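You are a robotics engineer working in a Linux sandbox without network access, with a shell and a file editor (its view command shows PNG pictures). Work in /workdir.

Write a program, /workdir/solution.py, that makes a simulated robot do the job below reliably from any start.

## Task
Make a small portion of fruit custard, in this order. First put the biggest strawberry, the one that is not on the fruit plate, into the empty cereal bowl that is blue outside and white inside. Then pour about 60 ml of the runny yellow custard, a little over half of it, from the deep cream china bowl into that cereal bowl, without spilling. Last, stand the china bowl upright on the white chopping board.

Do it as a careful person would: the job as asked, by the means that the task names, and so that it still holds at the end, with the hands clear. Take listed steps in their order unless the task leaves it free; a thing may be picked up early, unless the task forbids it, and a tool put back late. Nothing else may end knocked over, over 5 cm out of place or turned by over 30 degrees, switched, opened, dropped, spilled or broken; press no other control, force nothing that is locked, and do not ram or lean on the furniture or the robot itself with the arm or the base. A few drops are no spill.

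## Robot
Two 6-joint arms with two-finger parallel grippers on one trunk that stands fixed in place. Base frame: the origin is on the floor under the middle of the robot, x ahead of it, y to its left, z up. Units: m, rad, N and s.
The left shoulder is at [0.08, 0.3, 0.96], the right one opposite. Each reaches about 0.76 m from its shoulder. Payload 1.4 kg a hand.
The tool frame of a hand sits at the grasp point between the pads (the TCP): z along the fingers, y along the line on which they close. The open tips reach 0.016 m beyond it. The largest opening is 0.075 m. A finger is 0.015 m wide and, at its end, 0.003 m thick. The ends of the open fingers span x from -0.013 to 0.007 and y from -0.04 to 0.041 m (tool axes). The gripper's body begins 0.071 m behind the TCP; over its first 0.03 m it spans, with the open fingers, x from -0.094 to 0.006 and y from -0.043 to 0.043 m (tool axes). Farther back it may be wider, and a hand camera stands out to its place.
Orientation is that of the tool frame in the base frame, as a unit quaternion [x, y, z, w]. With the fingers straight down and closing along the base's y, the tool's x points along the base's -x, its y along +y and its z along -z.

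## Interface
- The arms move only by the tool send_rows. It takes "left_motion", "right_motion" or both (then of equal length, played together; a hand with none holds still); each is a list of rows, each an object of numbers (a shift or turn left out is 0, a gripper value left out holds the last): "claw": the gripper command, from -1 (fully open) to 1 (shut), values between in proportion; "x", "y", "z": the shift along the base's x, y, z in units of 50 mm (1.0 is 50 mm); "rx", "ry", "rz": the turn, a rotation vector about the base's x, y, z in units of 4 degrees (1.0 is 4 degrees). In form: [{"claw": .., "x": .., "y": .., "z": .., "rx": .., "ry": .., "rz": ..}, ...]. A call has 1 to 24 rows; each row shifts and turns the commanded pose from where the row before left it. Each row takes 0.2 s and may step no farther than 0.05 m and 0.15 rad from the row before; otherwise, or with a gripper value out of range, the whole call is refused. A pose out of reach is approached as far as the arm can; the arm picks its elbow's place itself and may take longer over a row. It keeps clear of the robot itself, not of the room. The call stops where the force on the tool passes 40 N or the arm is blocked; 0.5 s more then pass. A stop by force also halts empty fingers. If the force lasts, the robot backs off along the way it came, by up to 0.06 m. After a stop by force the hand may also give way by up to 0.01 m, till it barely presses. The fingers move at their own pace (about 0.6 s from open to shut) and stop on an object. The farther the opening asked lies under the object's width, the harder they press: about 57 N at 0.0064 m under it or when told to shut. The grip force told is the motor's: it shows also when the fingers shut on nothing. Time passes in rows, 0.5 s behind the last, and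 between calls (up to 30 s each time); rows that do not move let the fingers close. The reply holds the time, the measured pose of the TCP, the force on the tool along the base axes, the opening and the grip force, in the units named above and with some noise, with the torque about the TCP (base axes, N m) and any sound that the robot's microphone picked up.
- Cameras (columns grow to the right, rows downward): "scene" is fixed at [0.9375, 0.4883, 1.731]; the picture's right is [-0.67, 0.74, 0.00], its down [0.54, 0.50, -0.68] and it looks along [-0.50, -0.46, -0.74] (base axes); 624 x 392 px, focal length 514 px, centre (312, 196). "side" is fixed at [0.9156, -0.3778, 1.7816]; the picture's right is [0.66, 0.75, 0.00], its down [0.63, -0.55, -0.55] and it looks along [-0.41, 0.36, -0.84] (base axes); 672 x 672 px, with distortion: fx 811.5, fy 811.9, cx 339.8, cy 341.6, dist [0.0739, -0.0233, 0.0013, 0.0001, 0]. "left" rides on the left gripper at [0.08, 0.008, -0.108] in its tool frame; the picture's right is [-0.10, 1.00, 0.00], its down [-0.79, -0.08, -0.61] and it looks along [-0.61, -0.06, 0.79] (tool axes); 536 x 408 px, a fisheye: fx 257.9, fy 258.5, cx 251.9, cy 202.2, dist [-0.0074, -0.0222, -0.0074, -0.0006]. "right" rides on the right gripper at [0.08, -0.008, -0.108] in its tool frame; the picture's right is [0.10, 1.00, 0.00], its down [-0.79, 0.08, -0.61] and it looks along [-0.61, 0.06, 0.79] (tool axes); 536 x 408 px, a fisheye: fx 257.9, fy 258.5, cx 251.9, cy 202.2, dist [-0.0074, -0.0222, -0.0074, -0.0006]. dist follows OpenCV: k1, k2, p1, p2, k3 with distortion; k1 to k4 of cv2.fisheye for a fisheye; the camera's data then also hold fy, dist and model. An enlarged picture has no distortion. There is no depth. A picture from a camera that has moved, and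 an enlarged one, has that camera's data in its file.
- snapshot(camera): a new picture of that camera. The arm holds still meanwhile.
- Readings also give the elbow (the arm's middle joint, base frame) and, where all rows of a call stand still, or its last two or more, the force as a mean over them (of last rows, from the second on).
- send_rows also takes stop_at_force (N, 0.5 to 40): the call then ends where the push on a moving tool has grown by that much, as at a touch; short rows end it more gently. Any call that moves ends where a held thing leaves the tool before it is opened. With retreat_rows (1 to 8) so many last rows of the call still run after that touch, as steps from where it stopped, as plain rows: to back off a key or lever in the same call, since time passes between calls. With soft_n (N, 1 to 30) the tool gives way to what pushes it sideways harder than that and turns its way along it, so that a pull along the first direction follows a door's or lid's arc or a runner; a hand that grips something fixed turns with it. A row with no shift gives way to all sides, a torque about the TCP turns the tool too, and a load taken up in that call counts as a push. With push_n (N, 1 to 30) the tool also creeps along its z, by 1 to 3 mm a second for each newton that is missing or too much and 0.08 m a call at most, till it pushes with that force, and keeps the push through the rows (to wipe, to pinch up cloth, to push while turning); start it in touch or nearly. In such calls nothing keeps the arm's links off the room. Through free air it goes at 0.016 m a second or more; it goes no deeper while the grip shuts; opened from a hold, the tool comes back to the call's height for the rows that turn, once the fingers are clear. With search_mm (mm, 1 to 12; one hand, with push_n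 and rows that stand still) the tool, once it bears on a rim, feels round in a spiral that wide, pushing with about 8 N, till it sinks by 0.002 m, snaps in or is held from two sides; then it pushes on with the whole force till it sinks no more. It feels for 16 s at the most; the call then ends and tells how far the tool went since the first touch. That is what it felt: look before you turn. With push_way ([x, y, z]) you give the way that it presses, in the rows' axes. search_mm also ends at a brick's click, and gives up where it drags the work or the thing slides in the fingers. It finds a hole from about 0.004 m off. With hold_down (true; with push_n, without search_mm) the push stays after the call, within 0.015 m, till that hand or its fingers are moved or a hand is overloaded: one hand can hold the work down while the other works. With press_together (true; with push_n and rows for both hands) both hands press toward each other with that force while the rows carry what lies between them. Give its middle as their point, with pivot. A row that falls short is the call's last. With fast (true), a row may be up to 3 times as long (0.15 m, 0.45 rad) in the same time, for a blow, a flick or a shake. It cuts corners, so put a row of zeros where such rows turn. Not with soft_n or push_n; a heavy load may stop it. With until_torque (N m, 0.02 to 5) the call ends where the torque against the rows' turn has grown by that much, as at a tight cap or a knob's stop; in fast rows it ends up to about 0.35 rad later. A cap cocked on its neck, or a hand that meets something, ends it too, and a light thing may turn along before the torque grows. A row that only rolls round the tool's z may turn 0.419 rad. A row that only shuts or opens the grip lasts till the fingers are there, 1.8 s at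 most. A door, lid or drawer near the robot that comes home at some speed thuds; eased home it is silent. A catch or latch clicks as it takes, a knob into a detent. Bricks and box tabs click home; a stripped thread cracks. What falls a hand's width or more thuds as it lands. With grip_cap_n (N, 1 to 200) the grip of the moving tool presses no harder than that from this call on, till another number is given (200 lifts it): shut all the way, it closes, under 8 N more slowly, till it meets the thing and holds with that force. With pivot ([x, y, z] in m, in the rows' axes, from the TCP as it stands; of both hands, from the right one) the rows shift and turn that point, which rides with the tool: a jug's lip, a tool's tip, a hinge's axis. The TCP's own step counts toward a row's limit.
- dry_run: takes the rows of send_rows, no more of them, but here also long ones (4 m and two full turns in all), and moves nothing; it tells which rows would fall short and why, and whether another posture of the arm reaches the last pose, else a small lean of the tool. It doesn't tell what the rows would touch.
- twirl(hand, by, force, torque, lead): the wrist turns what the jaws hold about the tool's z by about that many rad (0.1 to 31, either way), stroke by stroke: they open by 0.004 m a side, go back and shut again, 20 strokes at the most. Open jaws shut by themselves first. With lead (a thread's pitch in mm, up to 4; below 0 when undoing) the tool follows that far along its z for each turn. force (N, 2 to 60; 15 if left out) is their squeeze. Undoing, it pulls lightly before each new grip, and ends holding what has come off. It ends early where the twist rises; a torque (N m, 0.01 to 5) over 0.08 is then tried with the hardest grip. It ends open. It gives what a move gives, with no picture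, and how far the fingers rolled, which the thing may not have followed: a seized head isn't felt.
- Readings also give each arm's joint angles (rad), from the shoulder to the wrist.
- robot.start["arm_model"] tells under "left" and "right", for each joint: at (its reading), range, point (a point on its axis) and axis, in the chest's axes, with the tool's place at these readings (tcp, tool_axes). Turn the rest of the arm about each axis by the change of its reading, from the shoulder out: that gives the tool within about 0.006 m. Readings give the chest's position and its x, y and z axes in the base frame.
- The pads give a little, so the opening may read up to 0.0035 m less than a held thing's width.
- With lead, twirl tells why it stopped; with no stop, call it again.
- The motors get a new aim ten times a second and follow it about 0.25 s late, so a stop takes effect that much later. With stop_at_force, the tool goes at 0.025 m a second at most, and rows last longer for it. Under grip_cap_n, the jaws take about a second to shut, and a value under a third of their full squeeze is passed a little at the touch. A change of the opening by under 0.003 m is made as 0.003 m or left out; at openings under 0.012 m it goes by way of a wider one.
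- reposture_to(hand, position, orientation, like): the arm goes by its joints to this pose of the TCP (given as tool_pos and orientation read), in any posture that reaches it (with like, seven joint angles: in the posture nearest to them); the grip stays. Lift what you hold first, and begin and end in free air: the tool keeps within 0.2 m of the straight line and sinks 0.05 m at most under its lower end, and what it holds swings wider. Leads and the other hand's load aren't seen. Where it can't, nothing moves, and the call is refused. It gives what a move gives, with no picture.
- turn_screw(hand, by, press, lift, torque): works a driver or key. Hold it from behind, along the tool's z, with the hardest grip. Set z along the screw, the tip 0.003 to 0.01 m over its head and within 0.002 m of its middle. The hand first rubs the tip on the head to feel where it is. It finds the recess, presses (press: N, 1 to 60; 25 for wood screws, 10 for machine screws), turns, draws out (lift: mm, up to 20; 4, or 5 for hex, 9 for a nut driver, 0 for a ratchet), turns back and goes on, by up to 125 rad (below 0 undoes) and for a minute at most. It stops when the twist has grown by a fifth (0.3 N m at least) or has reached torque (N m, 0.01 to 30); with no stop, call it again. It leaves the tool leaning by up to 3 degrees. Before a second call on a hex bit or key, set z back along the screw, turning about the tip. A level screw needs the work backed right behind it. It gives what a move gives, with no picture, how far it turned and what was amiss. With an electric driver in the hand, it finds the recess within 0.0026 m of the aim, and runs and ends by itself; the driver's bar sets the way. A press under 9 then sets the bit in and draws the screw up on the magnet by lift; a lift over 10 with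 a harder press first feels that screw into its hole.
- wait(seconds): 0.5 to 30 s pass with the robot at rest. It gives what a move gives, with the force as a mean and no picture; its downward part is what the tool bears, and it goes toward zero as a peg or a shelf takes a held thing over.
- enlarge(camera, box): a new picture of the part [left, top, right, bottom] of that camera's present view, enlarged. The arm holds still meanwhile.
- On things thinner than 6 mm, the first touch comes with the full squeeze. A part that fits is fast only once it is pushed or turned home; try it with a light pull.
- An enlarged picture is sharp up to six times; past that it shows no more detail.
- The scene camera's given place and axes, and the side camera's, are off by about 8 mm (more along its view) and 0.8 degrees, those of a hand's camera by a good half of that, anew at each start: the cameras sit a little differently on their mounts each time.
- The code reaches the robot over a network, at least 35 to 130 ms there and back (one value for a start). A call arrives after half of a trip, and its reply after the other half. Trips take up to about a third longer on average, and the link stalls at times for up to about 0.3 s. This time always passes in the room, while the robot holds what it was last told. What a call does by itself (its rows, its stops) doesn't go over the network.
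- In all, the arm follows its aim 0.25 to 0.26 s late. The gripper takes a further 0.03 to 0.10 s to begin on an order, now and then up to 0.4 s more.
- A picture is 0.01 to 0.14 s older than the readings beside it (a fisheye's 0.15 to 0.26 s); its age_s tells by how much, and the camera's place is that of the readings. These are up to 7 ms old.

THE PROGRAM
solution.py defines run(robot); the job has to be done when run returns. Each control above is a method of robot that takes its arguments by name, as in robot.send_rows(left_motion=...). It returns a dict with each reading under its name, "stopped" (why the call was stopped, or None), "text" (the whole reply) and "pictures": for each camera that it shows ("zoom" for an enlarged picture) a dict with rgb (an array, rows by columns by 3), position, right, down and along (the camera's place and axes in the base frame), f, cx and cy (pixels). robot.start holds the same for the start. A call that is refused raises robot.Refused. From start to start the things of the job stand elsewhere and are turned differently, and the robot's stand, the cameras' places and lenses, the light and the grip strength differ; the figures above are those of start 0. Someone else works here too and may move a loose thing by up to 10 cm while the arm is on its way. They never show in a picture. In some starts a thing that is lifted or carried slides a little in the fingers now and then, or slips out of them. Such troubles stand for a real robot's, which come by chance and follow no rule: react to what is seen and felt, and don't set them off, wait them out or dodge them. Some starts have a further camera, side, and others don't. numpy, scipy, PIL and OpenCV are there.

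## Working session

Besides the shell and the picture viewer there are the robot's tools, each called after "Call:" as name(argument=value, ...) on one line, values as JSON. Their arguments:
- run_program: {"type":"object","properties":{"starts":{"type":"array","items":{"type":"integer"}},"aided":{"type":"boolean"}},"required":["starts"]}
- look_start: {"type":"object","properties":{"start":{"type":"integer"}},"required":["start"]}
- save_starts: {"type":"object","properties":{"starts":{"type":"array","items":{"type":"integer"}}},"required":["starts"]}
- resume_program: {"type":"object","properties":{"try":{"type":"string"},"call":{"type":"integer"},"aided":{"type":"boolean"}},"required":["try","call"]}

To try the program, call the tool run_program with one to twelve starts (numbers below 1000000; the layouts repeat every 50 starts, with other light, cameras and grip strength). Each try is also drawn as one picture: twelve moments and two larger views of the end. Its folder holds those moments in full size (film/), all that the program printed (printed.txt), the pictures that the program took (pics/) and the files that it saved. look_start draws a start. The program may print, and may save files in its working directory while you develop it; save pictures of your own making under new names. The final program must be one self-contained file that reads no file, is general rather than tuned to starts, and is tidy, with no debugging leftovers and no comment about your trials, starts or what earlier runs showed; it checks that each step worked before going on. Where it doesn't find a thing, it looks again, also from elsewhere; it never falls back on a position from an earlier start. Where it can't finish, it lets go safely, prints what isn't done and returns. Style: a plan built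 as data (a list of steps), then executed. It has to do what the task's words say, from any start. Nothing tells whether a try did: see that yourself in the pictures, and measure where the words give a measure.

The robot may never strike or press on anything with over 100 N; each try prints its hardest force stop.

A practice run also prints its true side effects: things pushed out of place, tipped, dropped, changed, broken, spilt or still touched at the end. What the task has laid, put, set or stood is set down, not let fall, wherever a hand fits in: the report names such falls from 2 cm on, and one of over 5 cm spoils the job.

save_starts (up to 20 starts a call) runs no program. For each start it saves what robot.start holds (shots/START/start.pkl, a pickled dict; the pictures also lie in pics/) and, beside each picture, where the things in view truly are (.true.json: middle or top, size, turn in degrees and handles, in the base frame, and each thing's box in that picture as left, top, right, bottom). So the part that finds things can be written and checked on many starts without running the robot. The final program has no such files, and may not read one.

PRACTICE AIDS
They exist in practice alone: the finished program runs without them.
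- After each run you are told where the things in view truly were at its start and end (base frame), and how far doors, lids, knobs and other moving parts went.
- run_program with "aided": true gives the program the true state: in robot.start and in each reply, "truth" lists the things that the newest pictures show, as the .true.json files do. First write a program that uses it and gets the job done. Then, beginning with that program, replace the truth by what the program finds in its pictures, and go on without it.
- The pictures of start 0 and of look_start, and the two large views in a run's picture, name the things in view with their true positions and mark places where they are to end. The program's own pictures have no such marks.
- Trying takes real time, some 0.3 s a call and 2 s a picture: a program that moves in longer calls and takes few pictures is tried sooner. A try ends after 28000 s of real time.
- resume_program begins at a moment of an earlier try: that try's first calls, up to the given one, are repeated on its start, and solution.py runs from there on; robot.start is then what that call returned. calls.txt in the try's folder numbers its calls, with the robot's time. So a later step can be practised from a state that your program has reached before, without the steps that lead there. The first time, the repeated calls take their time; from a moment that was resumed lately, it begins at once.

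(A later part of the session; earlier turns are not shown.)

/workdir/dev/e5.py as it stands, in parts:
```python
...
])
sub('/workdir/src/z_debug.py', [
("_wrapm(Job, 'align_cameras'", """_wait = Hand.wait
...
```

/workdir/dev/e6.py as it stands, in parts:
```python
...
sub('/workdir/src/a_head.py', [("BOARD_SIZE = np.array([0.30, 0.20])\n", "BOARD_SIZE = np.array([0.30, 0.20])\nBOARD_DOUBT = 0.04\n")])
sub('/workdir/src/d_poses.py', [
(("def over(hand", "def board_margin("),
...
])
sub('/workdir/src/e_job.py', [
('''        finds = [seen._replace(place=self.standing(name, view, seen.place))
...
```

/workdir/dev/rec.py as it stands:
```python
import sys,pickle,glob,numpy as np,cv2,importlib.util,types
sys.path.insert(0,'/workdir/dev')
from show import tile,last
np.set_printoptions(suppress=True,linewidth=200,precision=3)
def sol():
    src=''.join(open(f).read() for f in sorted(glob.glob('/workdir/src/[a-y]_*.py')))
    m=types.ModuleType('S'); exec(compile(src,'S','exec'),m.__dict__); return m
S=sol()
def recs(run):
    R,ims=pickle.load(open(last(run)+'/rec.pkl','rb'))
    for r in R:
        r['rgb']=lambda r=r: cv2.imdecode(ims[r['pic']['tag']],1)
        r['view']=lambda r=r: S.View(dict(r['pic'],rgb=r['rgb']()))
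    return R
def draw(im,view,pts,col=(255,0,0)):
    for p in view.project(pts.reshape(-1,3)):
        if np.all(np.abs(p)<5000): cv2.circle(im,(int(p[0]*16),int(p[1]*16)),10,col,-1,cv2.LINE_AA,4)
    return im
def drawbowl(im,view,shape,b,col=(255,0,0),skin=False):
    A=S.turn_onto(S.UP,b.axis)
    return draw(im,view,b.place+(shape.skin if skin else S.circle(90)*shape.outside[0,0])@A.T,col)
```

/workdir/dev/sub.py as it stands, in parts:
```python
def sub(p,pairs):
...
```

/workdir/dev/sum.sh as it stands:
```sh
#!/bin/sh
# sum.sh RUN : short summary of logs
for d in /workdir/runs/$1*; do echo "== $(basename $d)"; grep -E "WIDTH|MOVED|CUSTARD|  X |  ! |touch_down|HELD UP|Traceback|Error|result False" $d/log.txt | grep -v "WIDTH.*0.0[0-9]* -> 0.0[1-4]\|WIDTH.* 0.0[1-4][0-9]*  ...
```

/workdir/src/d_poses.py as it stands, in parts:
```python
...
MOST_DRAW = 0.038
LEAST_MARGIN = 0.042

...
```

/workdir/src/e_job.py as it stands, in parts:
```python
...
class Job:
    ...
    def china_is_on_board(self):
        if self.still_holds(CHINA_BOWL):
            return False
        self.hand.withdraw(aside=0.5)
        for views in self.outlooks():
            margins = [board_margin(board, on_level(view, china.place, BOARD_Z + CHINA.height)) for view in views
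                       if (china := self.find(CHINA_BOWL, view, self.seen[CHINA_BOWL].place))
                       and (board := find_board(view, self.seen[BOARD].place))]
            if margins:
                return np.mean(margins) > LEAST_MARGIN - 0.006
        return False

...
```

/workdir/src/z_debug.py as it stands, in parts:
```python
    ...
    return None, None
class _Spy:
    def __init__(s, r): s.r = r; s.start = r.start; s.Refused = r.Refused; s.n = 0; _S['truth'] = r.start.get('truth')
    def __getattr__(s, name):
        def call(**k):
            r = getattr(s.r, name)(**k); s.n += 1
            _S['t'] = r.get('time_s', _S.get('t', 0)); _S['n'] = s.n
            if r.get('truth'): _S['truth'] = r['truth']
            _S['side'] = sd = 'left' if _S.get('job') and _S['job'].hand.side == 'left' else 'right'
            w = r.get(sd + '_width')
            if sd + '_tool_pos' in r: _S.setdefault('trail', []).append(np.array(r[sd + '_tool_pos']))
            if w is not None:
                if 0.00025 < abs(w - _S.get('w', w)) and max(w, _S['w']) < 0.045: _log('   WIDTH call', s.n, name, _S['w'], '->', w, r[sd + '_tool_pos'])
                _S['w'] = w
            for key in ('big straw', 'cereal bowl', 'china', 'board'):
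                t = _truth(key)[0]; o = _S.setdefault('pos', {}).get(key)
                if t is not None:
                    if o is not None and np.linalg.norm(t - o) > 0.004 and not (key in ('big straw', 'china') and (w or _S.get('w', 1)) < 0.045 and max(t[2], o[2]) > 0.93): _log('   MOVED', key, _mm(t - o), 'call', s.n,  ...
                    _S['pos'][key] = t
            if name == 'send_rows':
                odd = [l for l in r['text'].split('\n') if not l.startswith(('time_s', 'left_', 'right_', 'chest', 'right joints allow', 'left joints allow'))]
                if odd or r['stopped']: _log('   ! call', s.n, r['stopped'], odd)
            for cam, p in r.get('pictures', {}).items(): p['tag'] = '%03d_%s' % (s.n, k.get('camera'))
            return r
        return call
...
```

Call:
run_program(starts=[1135,1438,1539,1600,1701,1802,1903,2004], aided=true)

```text
start 1135: the program ran to its end; ended at 190 s after 152 calls; force stops 0; side effects: none; picture: runs/026_start1135/film.png
truly, at the start (base frame, m): big strawberry middle [0.417, -0.066, 0.918], turned -140.0 degrees; cereal bowl middle [0.612, -0.044, 0.934], turned 88.0 degrees; deep china bowl middle [0.45, -0.249, 0.926], turned -165.0 degrees; chopping board top [0.51, 0.221, 0.912], turned 80.0 degrees; chopping board middle [0.51, 0.221, 0.906], turned 80.0 degrees; top counter drawer middle [0.632, -0.25, 0.771], slid to 0.0 (shut 0.0, open 0.475); kitchen scale tare button middle [0.708, 0.289, 0.919], slid to -0.0 (shut 0.0, open 0.002); baking cupboard door middle [0.434, 0.363, 0.506], turned to 0.0 degrees (shut 0.0, open 108.0); spoon middle [0.682, -0.315, 0.909], turned 85.0 degrees; second counter drawer middle [0.632, -0.25, 0.629], slid to 0.0 (shut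 0.0, open 0.475)
truly, at the end (base frame, m): big strawberry middle [0.603, -0.024, 0.925], turned -20.0 degrees; cereal bowl middle [0.612, -0.044, 0.934], turned 88.0 degrees; deep china bowl middle [0.513, 0.153, 0.938], turned -125.0 degrees; chopping board top [0.51, 0.221, 0.912], turned 80.0 degrees; chopping board middle [0.51, 0.221, 0.906], turned 80.0 degrees; kitchen scale tare button middle [0.708, 0.289, 0.919], slid to -0.0 (shut 0.0, open 0.002)
truly, parts that move: top counter drawer slides from 0 (shut) to 475 (open) mm: 0 at the start, 0 to 0 on the way, 0 at the end; kitchen scale tare button slides from 0 (shut) to 2 (open) mm: -0 at the start, -0 to -0 on the way, -0 at the end; baking cupboard door turns from 0 (shut) to 108 (open) degrees: 0 at the start, 0 to 0 on the way, 0 at the end; second counter drawer slides from 0 (shut) to 475 (open) mm: 0 at the start, 0 to 0 on the way, 0 at the end
Done, with about 57 ml of custard poured.

start 1438: the program ran to its end; ended at 192 s after 162 calls; force stops 0; side effects: none; picture: runs/026_start1438/film.png
truly, at the start (base frame, m): big strawberry middle [0.478, 0.003, 0.918], turned 164.0 degrees; cereal bowl middle [0.608, -0.131, 0.934], turned -90.0 degrees; deep china bowl middle [0.503, -0.309, 0.926], turned 160.0 degrees; chopping board top [0.513, 0.317, 0.912], turned -74.0 degrees; chopping board middle [0.513, 0.317, 0.906], turned -74.0 degrees; top counter drawer middle [0.632, -0.25, 0.771], slid to 0.0 (shut 0.0, open 0.475); spoon middle [0.682, -0.315, 0.909], turned 85.0 degrees; kitchen scale tare button middle [0.708, 0.289, 0.919], slid to -0.0 (shut 0.0, open 0.002); baking cupboard door middle [0.434, 0.363, 0.506], turned to 0.0 degrees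 (shut 0.0, open 108.0); second counter drawer middle [0.632, -0.25, 0.629], slid to 0.0 (shut 0.0, open 0.475)
truly, at the end (base frame, m): big strawberry middle [0.612, -0.133, 0.926], turned 141.0 degrees; cereal bowl middle [0.608, -0.131, 0.934], turned -90.0 degrees; deep china bowl middle [0.515, 0.228, 0.938], turned -144.0 degrees; chopping board top [0.513, 0.317, 0.912], turned -74.0 degrees; chopping board middle [0.513, 0.317, 0.906], turned -74.0 degrees; spoon middle [0.682, -0.315, 0.909], turned 85.0 degrees; top counter drawer middle [0.632, -0.25, 0.771], slid to 0.0 (shut 0.0, open 0.475); kitchen scale tare button middle [0.708, 0.289, 0.919], slid to -0.0 (shut 0.0, open 0.002)
truly, parts that move: top counter drawer slides from 0 (shut) to 475 (open) mm: 0 at the start, 0 to 0 on the way, 0 at the end; kitchen scale tare button slides from 0 (shut) to 2 (open) mm: -0 at the start, -0 to -0 on the way, -0 at the end; baking cupboard door turns from 0 (shut) to 108 (open) degrees: 0 at the start, 0 to 0 on the way, 0 at the end; second counter drawer slides from 0 (shut) to 475 (open) mm: 0 at the start, 0 to 0 on the way, 0 at the end
Done, with about 59 ml of custard poured.

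start 1539: the program ran to its end; ended at 226 s after 173 calls; force stops 0; side effects: none; picture: runs/026_start1539/film.png
truly, at the start (base frame, m): big strawberry middle [0.5, -0.154, 0.918], turned 3.0 degrees; cereal bowl middle [0.726, -0.038, 0.934], turned 85.0 degrees; deep china bowl middle [0.508, -0.289, 0.926], turned 7.0 degrees; chopping board top [0.568, 0.238, 0.912], turned -95.0 degrees; chopping board middle [0.568, 0.238, 0.906], turned -95.0 degrees; kitchen scale tare button middle [0.758, 0.289, 0.919], slid to -0.0 (shut 0.0, open 0.002); baking cupboard door middle [0.484, 0.363, 0.506], turned to 0.0 degrees (shut 0.0, open 108.0); top counter drawer middle [0.682, -0.25, 0.771], slid to 0.0 (shut 0.0, open 0.475); spoon middle [0.732, -0.315, 0.909], turned 85.0 degrees; kitchen scale middle [0.84, 0.35, 0.909], turned -86.0 degrees
truly, at the end (base frame, m): big strawberry middle [0.712, -0.041, 0.927], turned -5.0 degrees; cereal bowl middle [0.692, -0.045, 0.934], turned 87.0 degrees; deep china bowl middle [0.538, 0.166, 0.938], turned 52.0 degrees; chopping board top [0.568, 0.238, 0.912], turned -95.0 degrees; chopping board middle [0.568, 0.238, 0.906], turned -95.0 degrees; kitchen scale tare button middle [0.758, 0.289, 0.919], slid to -0.0 (shut 0.0, open 0.002)
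truly, parts that move: kitchen scale tare button slides from 0 (shut) to 2 (open) mm: -0 at the start, -0 to -0 on the way, -0 at the end; baking cupboard door turns from 0 (shut) to 108 (open) degrees: 0 at the start, 0 to 0 on the way, 0 at the end; top counter drawer slides from 0 (shut) to 475 (open) mm: 0 at the start, 0 to 0 on the way, 0 at the end; second counter drawer slides from 0 (shut) to 475 (open) mm: 0 at the start, 0 to 0 on the way, 0 at the end
Done, with about 60 ml of custard poured.

start 1600: the program ran to its end; ended at 151 s after 123 calls; force stops 0; side effects: none; picture: runs/026_start1600/film.png
truly, at the start (base frame, m): big strawberry middle [0.505, -0.17, 0.918], turned -6.0 degrees; cereal bowl middle [0.646, -0.075, 0.934], turned 9.0 degrees; deep china bowl middle [0.555, -0.327, 0.926], turned -87.0 degrees; chopping board top [0.566, 0.301, 0.912], turned -70.0 degrees; chopping board middle [0.566, 0.301, 0.906], turned -70.0 degrees; top counter drawer middle [0.682, -0.25, 0.771], slid to 0.0 (shut 0.0, open 0.475); spoon middle [0.732, -0.315, 0.909], turned 85.0 degrees; second counter drawer middle [0.682, -0.25, 0.629], slid to 0.0 (shut 0.0, open 0.475); baking cupboard door middle [0.484, 0.363, 0.506], turned to 0.0 degrees (shut 0.0, open 108.0); glass sugar bowl middle [0.82, -0.188, 0.926], turned -90.0 degrees
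truly, at the end (base frame, m): big strawberry middle [0.667, -0.072, 0.927], turned -32.0 degrees; cereal bowl middle [0.646, -0.075, 0.934], turned 9.0 degrees; deep china bowl middle [0.554, 0.187, 0.938], turned -41.0 degrees; chopping board top [0.566, 0.301, 0.912], turned -70.0 degrees; chopping board middle [0.566, 0.301, 0.906], turned -70.0 degrees; spoon middle [0.732, -0.315, 0.909], turned 85.0 degrees; top counter drawer middle [0.682, -0.25, 0.771], slid to 0.0 (shut 0.0, open 0.475)
truly, parts that move: top counter drawer slides from 0 (shut) to 475 (open) mm: 0 at the start, 0 to 0 on the way, 0 at the end; second counter drawer slides from 0 (shut) to 475 (open) mm: 0 at the start, 0 to 0 on the way, 0 at the end; baking cupboard door turns from 0 (shut) to 108 (open) degrees: 0 at the start, 0 to 0 on the way, 0 at the end; kitchen scale tare button slides from 0 (shut) to 2 (open) mm: -0 at the start, -0 to -0 on the way, -0 at the end
Done, with about 62 ml of custard poured.

start 1701: the program ran to its end; ended at 223 s after 180 calls; force stops 0; side effects: none; picture: runs/026_start1701/film.png
truly, at the start (base frame, m): big strawberry middle [0.46, -0.085, 0.918], turned -75.0 degrees; cereal bowl middle [0.623, -0.147, 0.934], turned 85.0 degrees; deep china bowl middle [0.572, -0.378, 0.926], turned 6.0 degrees; chopping board top [0.476, 0.165, 0.912], turned -81.0 degrees; chopping board middle [0.476, 0.165, 0.906], turned -81.0 degrees; top counter drawer middle [0.632, -0.3, 0.771], slid to 0.0 (shut 0.0, open 0.475); spoon middle [0.682, -0.365, 0.909], turned 85.0 degrees; baking cupboard door middle [0.434, 0.313, 0.506], turned to 0.0 degrees (shut 0.0, open 108.0); kitchen scale tare button middle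 [0.708, 0.239, 0.919], slid to -0.0 (shut 0.0, open 0.002); second counter drawer middle [0.632, -0.3, 0.629], slid to 0.0 (shut 0.0, open 0.475)
truly, at the end (base frame, m): big strawberry middle [0.641, -0.142, 0.926], turned -87.0 degrees; cereal bowl middle [0.623, -0.147, 0.934], turned 85.0 degrees; deep china bowl middle [0.512, 0.102, 0.938], turned 54.0 degrees; chopping board top [0.476, 0.165, 0.912], turned -81.0 degrees; chopping board middle [0.476, 0.165, 0.906], turned -81.0 degrees; spoon middle [0.682, -0.365, 0.909], turned 85.0 degrees; top counter drawer middle [0.632, -0.3, 0.771], slid to 0.0 (shut 0.0, open 0.475); kitchen scale tare button middle [0.708, 0.239, 0.919], slid to -0.0 (shut 0.0, open 0.002)
truly, parts that move: top counter drawer slides from 0 (shut) to 475 (open) mm: 0 at the start, 0 to 0 on the way, 0 at the end; baking cupboard door turns from 0 (shut) to 108 (open) degrees: 0 at the start, 0 to 0 on the way, 0 at the end; kitchen scale tare button slides from 0 (shut) to 2 (open) mm: -0 at the start, -0 to -0 on the way, -0 at the end; second counter drawer slides from 0 (shut) to 475 (open) mm: 0 at the start, 0 to 0 on the way, 0 at the end
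Done, with about 57 ml of custard poured.

start 1802: the program ran to its end; ended at 201 s after 166 calls; force stops 0; side effects: none; picture: runs/026_start1802/film.png
truly, at the start (base frame, m): big strawberry middle [0.556, -0.012, 0.918], turned 117.0 degrees; cereal bowl middle [0.707, -0.028, 0.934], turned -98.0 degrees; deep china bowl middle [0.557, -0.237, 0.926], turned -50.0 degrees; chopping board top [0.615, 0.234, 0.912], turned -81.0 degrees; chopping board middle [0.615, 0.234, 0.906], turned -81.0 degrees; top counter drawer middle [0.732, -0.25, 0.771], slid to 0.0 (shut 0.0, open 0.475); spoon middle [0.782, -0.315, 0.909], turned 85.0 degrees; baking cupboard door middle [0.534, 0.363, 0.506], turned to 0.0 degrees (shut 0.0, open 108.0); kitchen scale tare button middle [0.808, 0.289, 0.919], slid to -0.0 (shut 0.0, open 0.002); second counter drawer middle [0.732, -0.25, 0.629], slid to 0.0 (shut 0.0, open 0.475)
truly, at the end (base frame, m): big strawberry middle [0.688, -0.023, 0.927], turned 126.0 degrees; cereal bowl middle [0.67, -0.036, 0.934], turned -95.0 degrees; deep china bowl middle [0.594, 0.144, 0.938], turned -14.0 degrees; chopping board top [0.615, 0.234, 0.912], turned -81.0 degrees; chopping board middle [0.615, 0.234, 0.906], turned -81.0 degrees; spoon middle [0.782, -0.315, 0.909], turned 85.0 degrees
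truly, parts that move: top counter drawer slides from 0 (shut) to 475 (open) mm: 0 at the start, 0 to 0 on the way, 0 at the end; baking cupboard door turns from 0 (shut) to 108 (open) degrees: 0 at the start, 0 to 0 on the way, 0 at the end; kitchen scale tare button slides from 0 (shut) to 2 (open) mm: -0 at the start, -0 to -0 on the way, -0 at the end; second counter drawer slides from 0 (shut) to 475 (open) mm: 0 at the start, 0 to 0 on the way, 0 at the end
Done, with about 56 ml of custard poured.

start 1903: the program ran to its end; ended at 230 s after 178 calls; force stops 0; side effects: none; picture: runs/026_start1903/film.png
truly, at the start (base frame, m): big strawberry middle [0.428, -0.006, 0.918], turned 68.0 degrees; cereal bowl middle [0.612, -0.039, 0.934], turned -104.0 degrees; deep china bowl middle [0.554, -0.32, 0.926], turned 128.0 degrees; chopping board top [0.476, 0.314, 0.912], turned 98.0 degrees; chopping board middle [0.476, 0.314, 0.906], turned 98.0 degrees; top counter drawer middle [0.632, -0.25, 0.771], slid to 0.0 (shut 0.0, open 0.475); spoon middle [0.682, -0.315, 0.909], turned 85.0 degrees; kitchen scale tare button middle [0.708, 0.289, 0.919], slid to -0.0 (shut 0.0, open 0.002); baking cupboard door middle [0.434, 0.363, 0.506], turned to 0.0 degrees (shut 0.0, open 108.0); second counter drawer middle [0.632, -0.25, 0.629], slid to 0.0 (shut 0.0, open 0.475)
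truly, at the end (base frame, m): big strawberry middle [0.632, -0.032, 0.928], turned 54.0 degrees; cereal bowl middle [0.612, -0.039, 0.934], turned -104.0 degrees; deep china bowl middle [0.472, 0.238, 0.938], turned -174.0 degrees; chopping board top [0.476, 0.314, 0.912], turned 98.0 degrees; chopping board middle [0.476, 0.314, 0.906], turned 98.0 degrees; spoon middle [0.682, -0.315, 0.909], turned 85.0 degrees; top counter drawer middle [0.632, -0.25, 0.771], slid to 0.0 (shut 0.0, open 0.475); kitchen scale tare button middle [0.708, 0.289, 0.919], slid to -0.0 (shut 0.0, open 0.002)
truly, parts that move: top counter drawer slides from 0 (shut) to 475 (open) mm: 0 at the start, 0 to 0 on the way, 0 at the end; kitchen scale tare button slides from 0 (shut) to 2 (open) mm: -0 at the start, -0 to -0 on the way, -0 at the end; baking cupboard door turns from 0 (shut) to 108 (open) degrees: 0 at the start, 0 to 0 on the way, 0 at the end; second counter drawer slides from 0 (shut) to 475 (open) mm: 0 at the start, 0 to 0 on the way, 0 at the end
Done, with about 60 ml of custard poured.

start 2004: the program ran to its end; ended at 193 s after 156 calls; force stops 0; side effects: none; picture: runs/026_start2004/film.png
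truly, at the start (base frame, m): big strawberry middle [0.422, -0.009, 0.918], turned -34.0 degrees; cereal bowl middle [0.592, -0.145, 0.934], turned -90.0 degrees; deep china bowl middle [0.495, -0.332, 0.926], turned 149.0 degrees; chopping board top [0.492, 0.227, 0.912], turned 69.0 degrees; chopping board middle [0.492, 0.227, 0.906], turned 69.0 degrees; top counter drawer middle [0.632, -0.3, 0.771], slid to 0.0 (shut 0.0, open 0.475); spoon middle [0.682, -0.365, 0.909], turned 85.0 degrees; baking cupboard door middle [0.434, 0.313, 0.506], turned to 0.0 degrees (shut 0.0, open 108.0); kitchen scale tare button middle [0.708, 0.239, 0.919], slid to -0.0 (shut 0.0, open 0.002); second counter drawer middle [0.632, -0.3, 0.629], slid to 0.0 (shut 0.0, open 0.475)
truly, at the end (base frame, m): big strawberry middle [0.607, -0.142, 0.926], turned -57.0 degrees; cereal bowl middle [0.592, -0.145, 0.934], turned -90.0 degrees; deep china bowl middle [0.491, 0.163, 0.938], turned -156.0 degrees; chopping board top [0.492, 0.227, 0.912], turned 69.0 degrees; chopping board middle [0.492, 0.227, 0.906], turned 69.0 degrees; spoon middle [0.682, -0.365, 0.909], turned 85.0 degrees; top counter drawer middle [0.632, -0.3, 0.771], slid to 0.0 (shut 0.0, open 0.475)
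truly, parts that move: top counter drawer slides from 0 (shut) to 475 (open) mm: 0 at the start, 0 to 0 on the way, 0 at the end; baking cupboard door turns from 0 (shut) to 108 (open) degrees: 0 at the start, 0 to 0 on the way, 0 at the end; kitchen scale tare button slides from 0 (shut) to 2 (open) mm: -0 at the start, -0 to -0 on the way, -0 at the end; second counter drawer slides from 0 (shut) to 475 (open) mm: 0 at the start, 0 to 0 on the way, 0 at the end
Done, with about 59 ml of custard poured.
```

```bash
cd /workdir; sh dev/sum.sh 026; grep -h "None" runs/026*/log.txt | cut -c1-100 | head -30
```

```text
== 026_start1135
 19.4 MOVED big straw [-3.0 4.0 0.0] call 15 send_rows hand [0.4096, -0.069, 0.9178]
 32.7 MOVED big straw [-34.0 10.0 -21.0] call 24 send_rows hand [0.6372, -0.0417, 0.9404]
 67.4 MOVED china [-4.0 0.0 0.0] call 49 send_rows hand [0.4357, -0.2945, 0.9298]
 68.8 WIDTH call 50 send_rows 0.0073 -> 0.007 [0.4314, -0.2944, 0.9303]
 68.8 MOVED china [-5.0 0.0 -1.0] call 50 send_rows hand [0.4314, -0.2944, 0.9303]
 86.7 gauge CUSTARD 108.5 POURED 0.0
 118.4 gauge CUSTARD 58.1 POURED 50.4
 151.4 gauge CUSTARD 51.3 POURED 57.3
 173.3 touch_down z-h 19 21 18 12 8 1 1 0 1 TRUE china [512.0 153.0 938.0] tilt 2
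== 026_start1438
 37.5 MOVED big straw [4.0 3.0 -11.0] call 30 send_rows hand [0.6149, -0.125, 0.9547]
 69.3 MOVED china [-4.0 -1.0 1.0] call 55 send_rows hand [0.474, -0.3552, 0.9585]
 71.9 MOVED china [-4.0 0.0 -1.0] call 57 send_rows hand [0.4683, -0.3553, 0.9599]
 88.5 gauge CUSTARD 109.6 POURED 0.0
 119.5 gauge CUSTARD 55.9 POURED 53.6
 151.8 gauge CUSTARD 50.3 POURED 59.3
 176.6 touch_down z-h 19 12 8 8 8 7 TRUE china [515.0 229.0 938.0] tilt 1
== 026_start1539
 18.0 MOVED cereal bowl [0.0 5.0 0.0] call 14 send_rows hand [0.7137, -0.1025, 0.9678]
 20.6 MOVED cereal bowl [-28.0 -10.0 1.0] call 15 send_rows hand [0.685, -0.1134, 0.9684]
 21.6 MOVED cereal bowl [-7.0 -2.0 0.0] call 16 send_rows hand [0.6782, -0.116, 0.9683]
 63.7 MOVED big straw [3.0 -7.0 -18.0] call 44 send_rows hand [0.7019, -0.0381, 0.9508]
 101.4 MOVED china [-6.0 -1.0 -1.0] call 71 send_rows hand [0.4796, -0.3333, 0.9397]
 122.0 gauge CUSTARD 108.4 POURED 0.0
 154.9 gauge CUSTARD 57.7 POURED 50.6
 188.6 gauge CUSTARD 48.8 POURED 59.6
 211.6 touch_down z-h 17 10 4 -2 -2 -2 -2 TRUE china [538.0 166.0 938.0] tilt 1
== 026_start1600
 31.9 MOVED big straw [-5.0 -10.0 -5.0] call 25 send_rows hand [0.67, -0.0626, 0.9327]
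 66.2 MOVED china [-6.0 1.0 0.0] call 51 send_rows hand [0.526, -0.3692, 0.9365]
 85.8 gauge CUSTARD 104.2 POURED 0.0
 116.6 gauge CUSTARD 42.4 POURED 61.8
 136.2 touch_down z-h 21 15 7 5 5 4 TRUE china [553.0 187.0 938.0] tilt 2
== 026_start1701
 37.1 MOVED big straw [-4.0 -1.0 0.0] call 29 send_rows hand [0.6272, -0.1476, 0.9427]
 38.4 MOVED big straw [8.0 3.0 -3.0] call 30 send_rows hand [0.6204, -0.149, 0.9381]
 75.8 WIDTH call 57 send_rows 0.0073 -> 0.007 [0.5372, -0.4199, 0.9478]
 75.8 MOVED china [-4.0 0.0 -1.0] call 57 send_rows hand [0.5372, -0.4199, 0.9478]
 96.4 gauge CUSTARD 108.9 POURED 0.0
 102.6 WIDTH call 82 send_rows 0.007 -> 0.0059 [0.6475, -0.2454, 1.0404]
 115.1 gauge CUSTARD 110.8 POURED -1.9
 148.2 gauge CUSTARD 56.8 POURED 52.0
 176.4 WIDTH call 141 send_rows 0.0059 -> 0.0053 [0.6256, -0.258, 1.0412]
 183.0 gauge CUSTARD 51.5 POURED 57.4
 209.2 touch_down z-h 18 19 15 10 5 1 -3 -3 -3 -3 TRUE china [511.0 102.0 939.0] tilt 4
== 026_start1802
 25.6 MOVED cereal bowl [-27.0 -8.0 1.0] call 23 send_rows hand [0.6749, -0.1028, 0.9782]
 26.8 MOVED cereal bowl [-7.0 -4.0 0.0] call 24 send_rows hand [0.6675, -0.107, 0.9779]
 27.8 MOVED cereal bowl [0.0 3.0 -3.0] call 25 send_rows hand [0.6654, -0.1065, 0.9751]
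 74.2 MOVED big straw [-5.0 4.0 -1.0] call 62 send_rows hand [0.6816, -0.022, 0.9544]
 112.2 MOVED china [-4.0 -1.0 0.0] call 91 send_rows hand [0.5327, -0.285, 0.9551]
 132.8 gauge CUSTARD 108.9 POURED 0.0
 167.4 gauge CUSTARD 52.7 POURED 56.2
 186.3 touch_down z-h 19 14 1 1 1 0 TRUE china [596.0 144.0 938.0] tilt 1
== 026_start1903
 36.4 MOVED big straw [1.0 1.0 -4.0] call 26 send_rows hand [0.6262, -0.0314, 0.9414]
 72.3 MOVED china [-4.0 0.0 -1.0] call 51 send_rows hand [0.5249, -0.36, 0.9392]
 92.0 gauge CUSTARD 107.3 POURED 0.0
 107.9 WIDTH call 80 wait 0.0075 -> 0.0072 [0.6519, -0.1211, 1.0619]
 123.5 gauge CUSTARD 56.0 POURED 51.4
 156.6 gauge CUSTARD 54.2 POURED 53.1
 190.8 gauge CUSTARD 47.4 POURED 60.0
 213.6 touch_down z-h 18 18 10 4 2 2 2 TRUE china [471.0 238.0 938.0] tilt 2
== 026_start2004
 33.1 MOVED big straw [4.0 2.0 -4.0] call 24 send_rows hand [0.6002, -0.1454, 0.9409]
 67.8 MOVED china [-4.0 1.0 0.0] call 50 send_rows hand [0.4638, -0.3751, 0.948]
 69.2 WIDTH call 51 send_rows 0.0076 -> 0.0073 [0.4615, -0.3746, 0.9485]
 86.6 gauge CUSTARD 109.4 POURED 0.0
 118.4 gauge CUSTARD 59.8 POURED 49.7
 152.3 gauge CUSTARD 50.0 POURED 59.4
 178.9 touch_down z-h 16 10 7 4 -0 -2 -2 -2 TRUE china [490.0 163.0 938.0] tilt 2
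 161.5      find_board 132_side None
 185.4      find_china 150_side None
  84.9      find_china 058_side None
  53.0      find_china 038_side None
 157.1      find_board 130_scene None
```

View /workdir/runs/026_start1802/film.png

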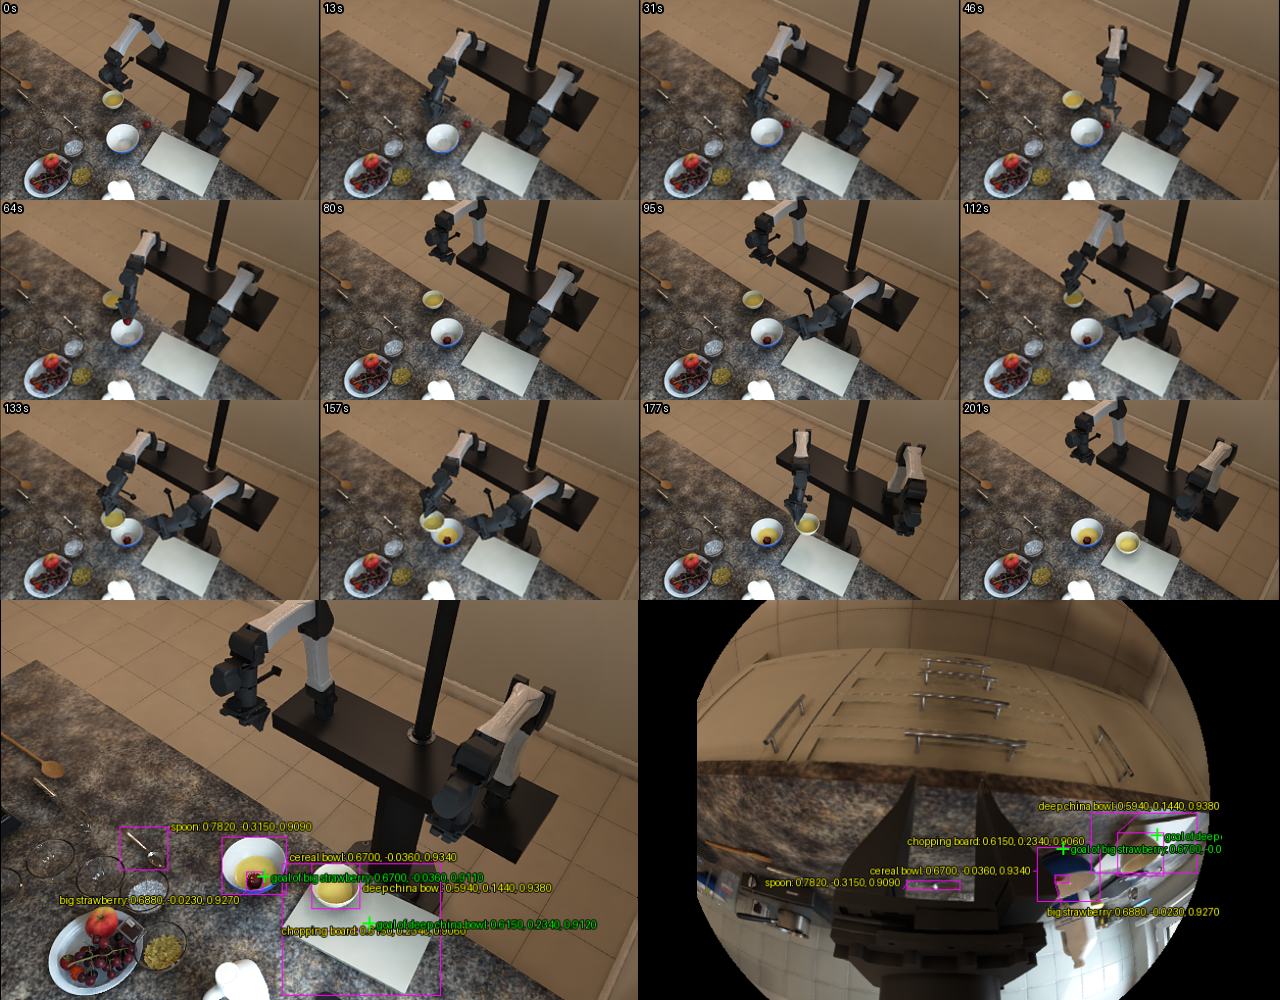

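```bash
cd /workdir/dev; timeout 550 python t12.py $(seq 0 31) $(seq 33 39) | cut -c1-140
```

```text
 0 cereal R0.609 board R0.77 | fall 15  lipoff 12 margin 59 relay [563.  56.] ok margin 87  0.0
 1 cereal R0.564 board R0.61 | fall 10  lipoff 12 margin 85 relay [476. -74.] ok margin 85  0.0
 2 cereal R0.683 board R0.76 |DRAW  fall 15  lipoff 12 margin 68 relay [ 557. -125.] ok margin 87  0.0
 3 cereal R0.593 board R0.73 | fall 15  lipoff 12 margin 85 relay [ 476. -170.] ok margin 85  0.0
 4 cereal R0.535 board R0.67 | fall  5  lipoff 12 margin 85 relay [492. -19.] ok margin 85  0.0
 5 cereal R0.552 board R0.69 | fall  5  lipoff 12 margin 85 relay [ 521. -250.] ok margin 87  0.0
 6 cereal R0.637 board R0.80 | fall  5  lipoff 12 margin 42 relay [553.  93.] ok margin 85  0.0
 7 cereal R0.577 board R0.66 | fall 10  lipoff 12 margin 85 relay [ 483. -171.] ok margin 87  0.0
 8 cereal R0.579 board R0.67 | fall 10  lipoff 12 margin 85 relay [509. -10.] ok margin 87  0.0
 9 cereal R0.650 board R0.78 |DRAW  fall  5  lipoff 12 margin 59 relay [607.  46.] ok margin 87  0.0
10 cereal R0.583 board R0.63 | fall 10  lipoff 12 margin 85 relay [ 531. -236.] ok margin 85  0.0
11 cereal R0.718 board R0.77 |DRAW  fall 29  lipoff 14 margin 59 relay [ 583. -129.] ok margin 87  0.0
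12 cereal R0.551 board R0.69 | fall  5  lipoff 12 margin 85 relay [501.  14.] ok margin 87  0.0
13 cereal R0.631 board R0.73 | fall  5  lipoff 12 margin 85 relay [562.  18.] ok margin 87  0.0
14 cereal R0.566 board R0.66 | fall 10  lipoff 12 margin 85 relay [ 527. -234.] ok margin 87  0.0
15 cereal R0.678 board R0.77 |DRAW  fall  5  lipoff 12 margin 68 relay [ 579. -144.] ok margin 85  0.0
16 cereal R0.595 board R0.71 | fall 15  lipoff 12 margin 85 relay [ 455. -180.] ok margin 87  0.0
17 cereal R0.578 board R0.60 | fall 10  lipoff 12 margin 85 relay [ 506. -166.] ok margin 85  0.0
18 cereal R0.604 board R0.77 | fall 15  lipoff 12 margin 77 relay [ 552. -156.] ok margin 85  0.0
19 cereal R0.629 board R0.71 | fall  5  lipoff 12 margin 85 relay [529.  -9.] ok margin 87  0.0
20 cereal R0.600 board R0.75 | fall 15  lipoff 12 margin 68 relay [ 556. -217.] ok margin 87  0.0
21 cereal R0.572 board R0.68 | fall 10  lipoff 12 margin 85 relay [ 491. -164.] ok margin 87  0.0
22 cereal R0.552 board R0.61 | fall  5  lipoff 12 margin 85 relay [ 497. -234.] ok margin 85  0.0
23 cereal R0.627 board R0.75 | fall  5  lipoff 12 margin 77 relay [ 512. -140.] ok margin 85  0.0
24 cereal R0.551 board R0.72 | fall  5  lipoff 12 margin 85 relay [ 499. -205.] ok margin 85  0.0
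25 cereal R0.690 board R0.78 |DRAW  fall 10  lipoff 12 margin 68 relay [ 436. -203.] ok margin 85  0.0
26 cereal R0.684 board R0.80 |DRAW  fall 15  lipoff 12 margin 51 relay [ 553. -141.] ok margin 85  0.0
27 cereal R0.552 board R0.65 | fall  5  lipoff 12 margin 85 relay [ 483. -184.] ok margin 87  0.0
28 cereal R0.592 board R0.71 | fall 10  lipoff 12 margin 85 relay [ 446. -195.] ok margin 85  0.0
29 cereal R0.508 board R0.65 | fall  5  lipoff 12 margin 85 relay [ 419. -219.] ok margin 87  0.0
30 cereal R0.543 board R0.63 | fall  5  lipoff 12 margin 85 relay [ 516. -252.] ok margin 85  0.0
31 cereal R0.515 board R0.64 | fall  5  lipoff 12 margin 85 relay [ 438. -202.] ok margin 85  0.0
33 cereal R0.571 board R0.68 | fall 10  lipoff 12 margin 85 relay [ 511. -192.] ok margin 87  0.0
34 cereal R0.490 board R0.71 | fall  5  lipoff 12 margin 85 relay [510.  14.] ok margin 85  0.0
35 cereal R0.590 board R0.68 | fall 10  lipoff 12 margin 85 relay [ 450. -193.] ok margin 87  0.0
36 cereal R0.552 board R0.66 | fall  5  lipoff 12 margin 85 relay [ 472. -183.] ok margin 87  0.0
37 cereal R0.575 board R0.78 | fall 10  lipoff 12 margin 68 relay [ 454. -172.] ok margin 85  0.0
38 cereal R0.554 board R0.75 | fall  5  lipoff 12 margin 77 relay [503.   9.] ok margin 87  0.0
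39 cereal R0.697 board R0.73 |DRAW  fall 15  lipoff 12 margin 85 relay [ 508. -146.] ok margin 87  0.0
```

```bash
cd /workdir/dev; python - <<'E'
from sub import sub
sub('/workdir/src/d_poses.py',[("LEAST_MARGIN = 0.042","LEAST_MARGIN = 0.054")])
sub('/workdir/src/e_job.py',[("LEAST_MARGIN - 0.006","LEAST_MARGIN - 0.01")])
sub('/workdir/src/z_debug.py',[("s.r = r; s.start = r.start;","s.r = r; s.start = dict(r.start, pictures={k: v for k, v in r.start['pictures'].items() if not (NO_SIDE and k == 'side')});"),("class _Spy:","NO_SIDE = True\nclass _Spy:")])
E
cd ..; sh dev/build.sh dev
```

```text
1571 solution.py
```

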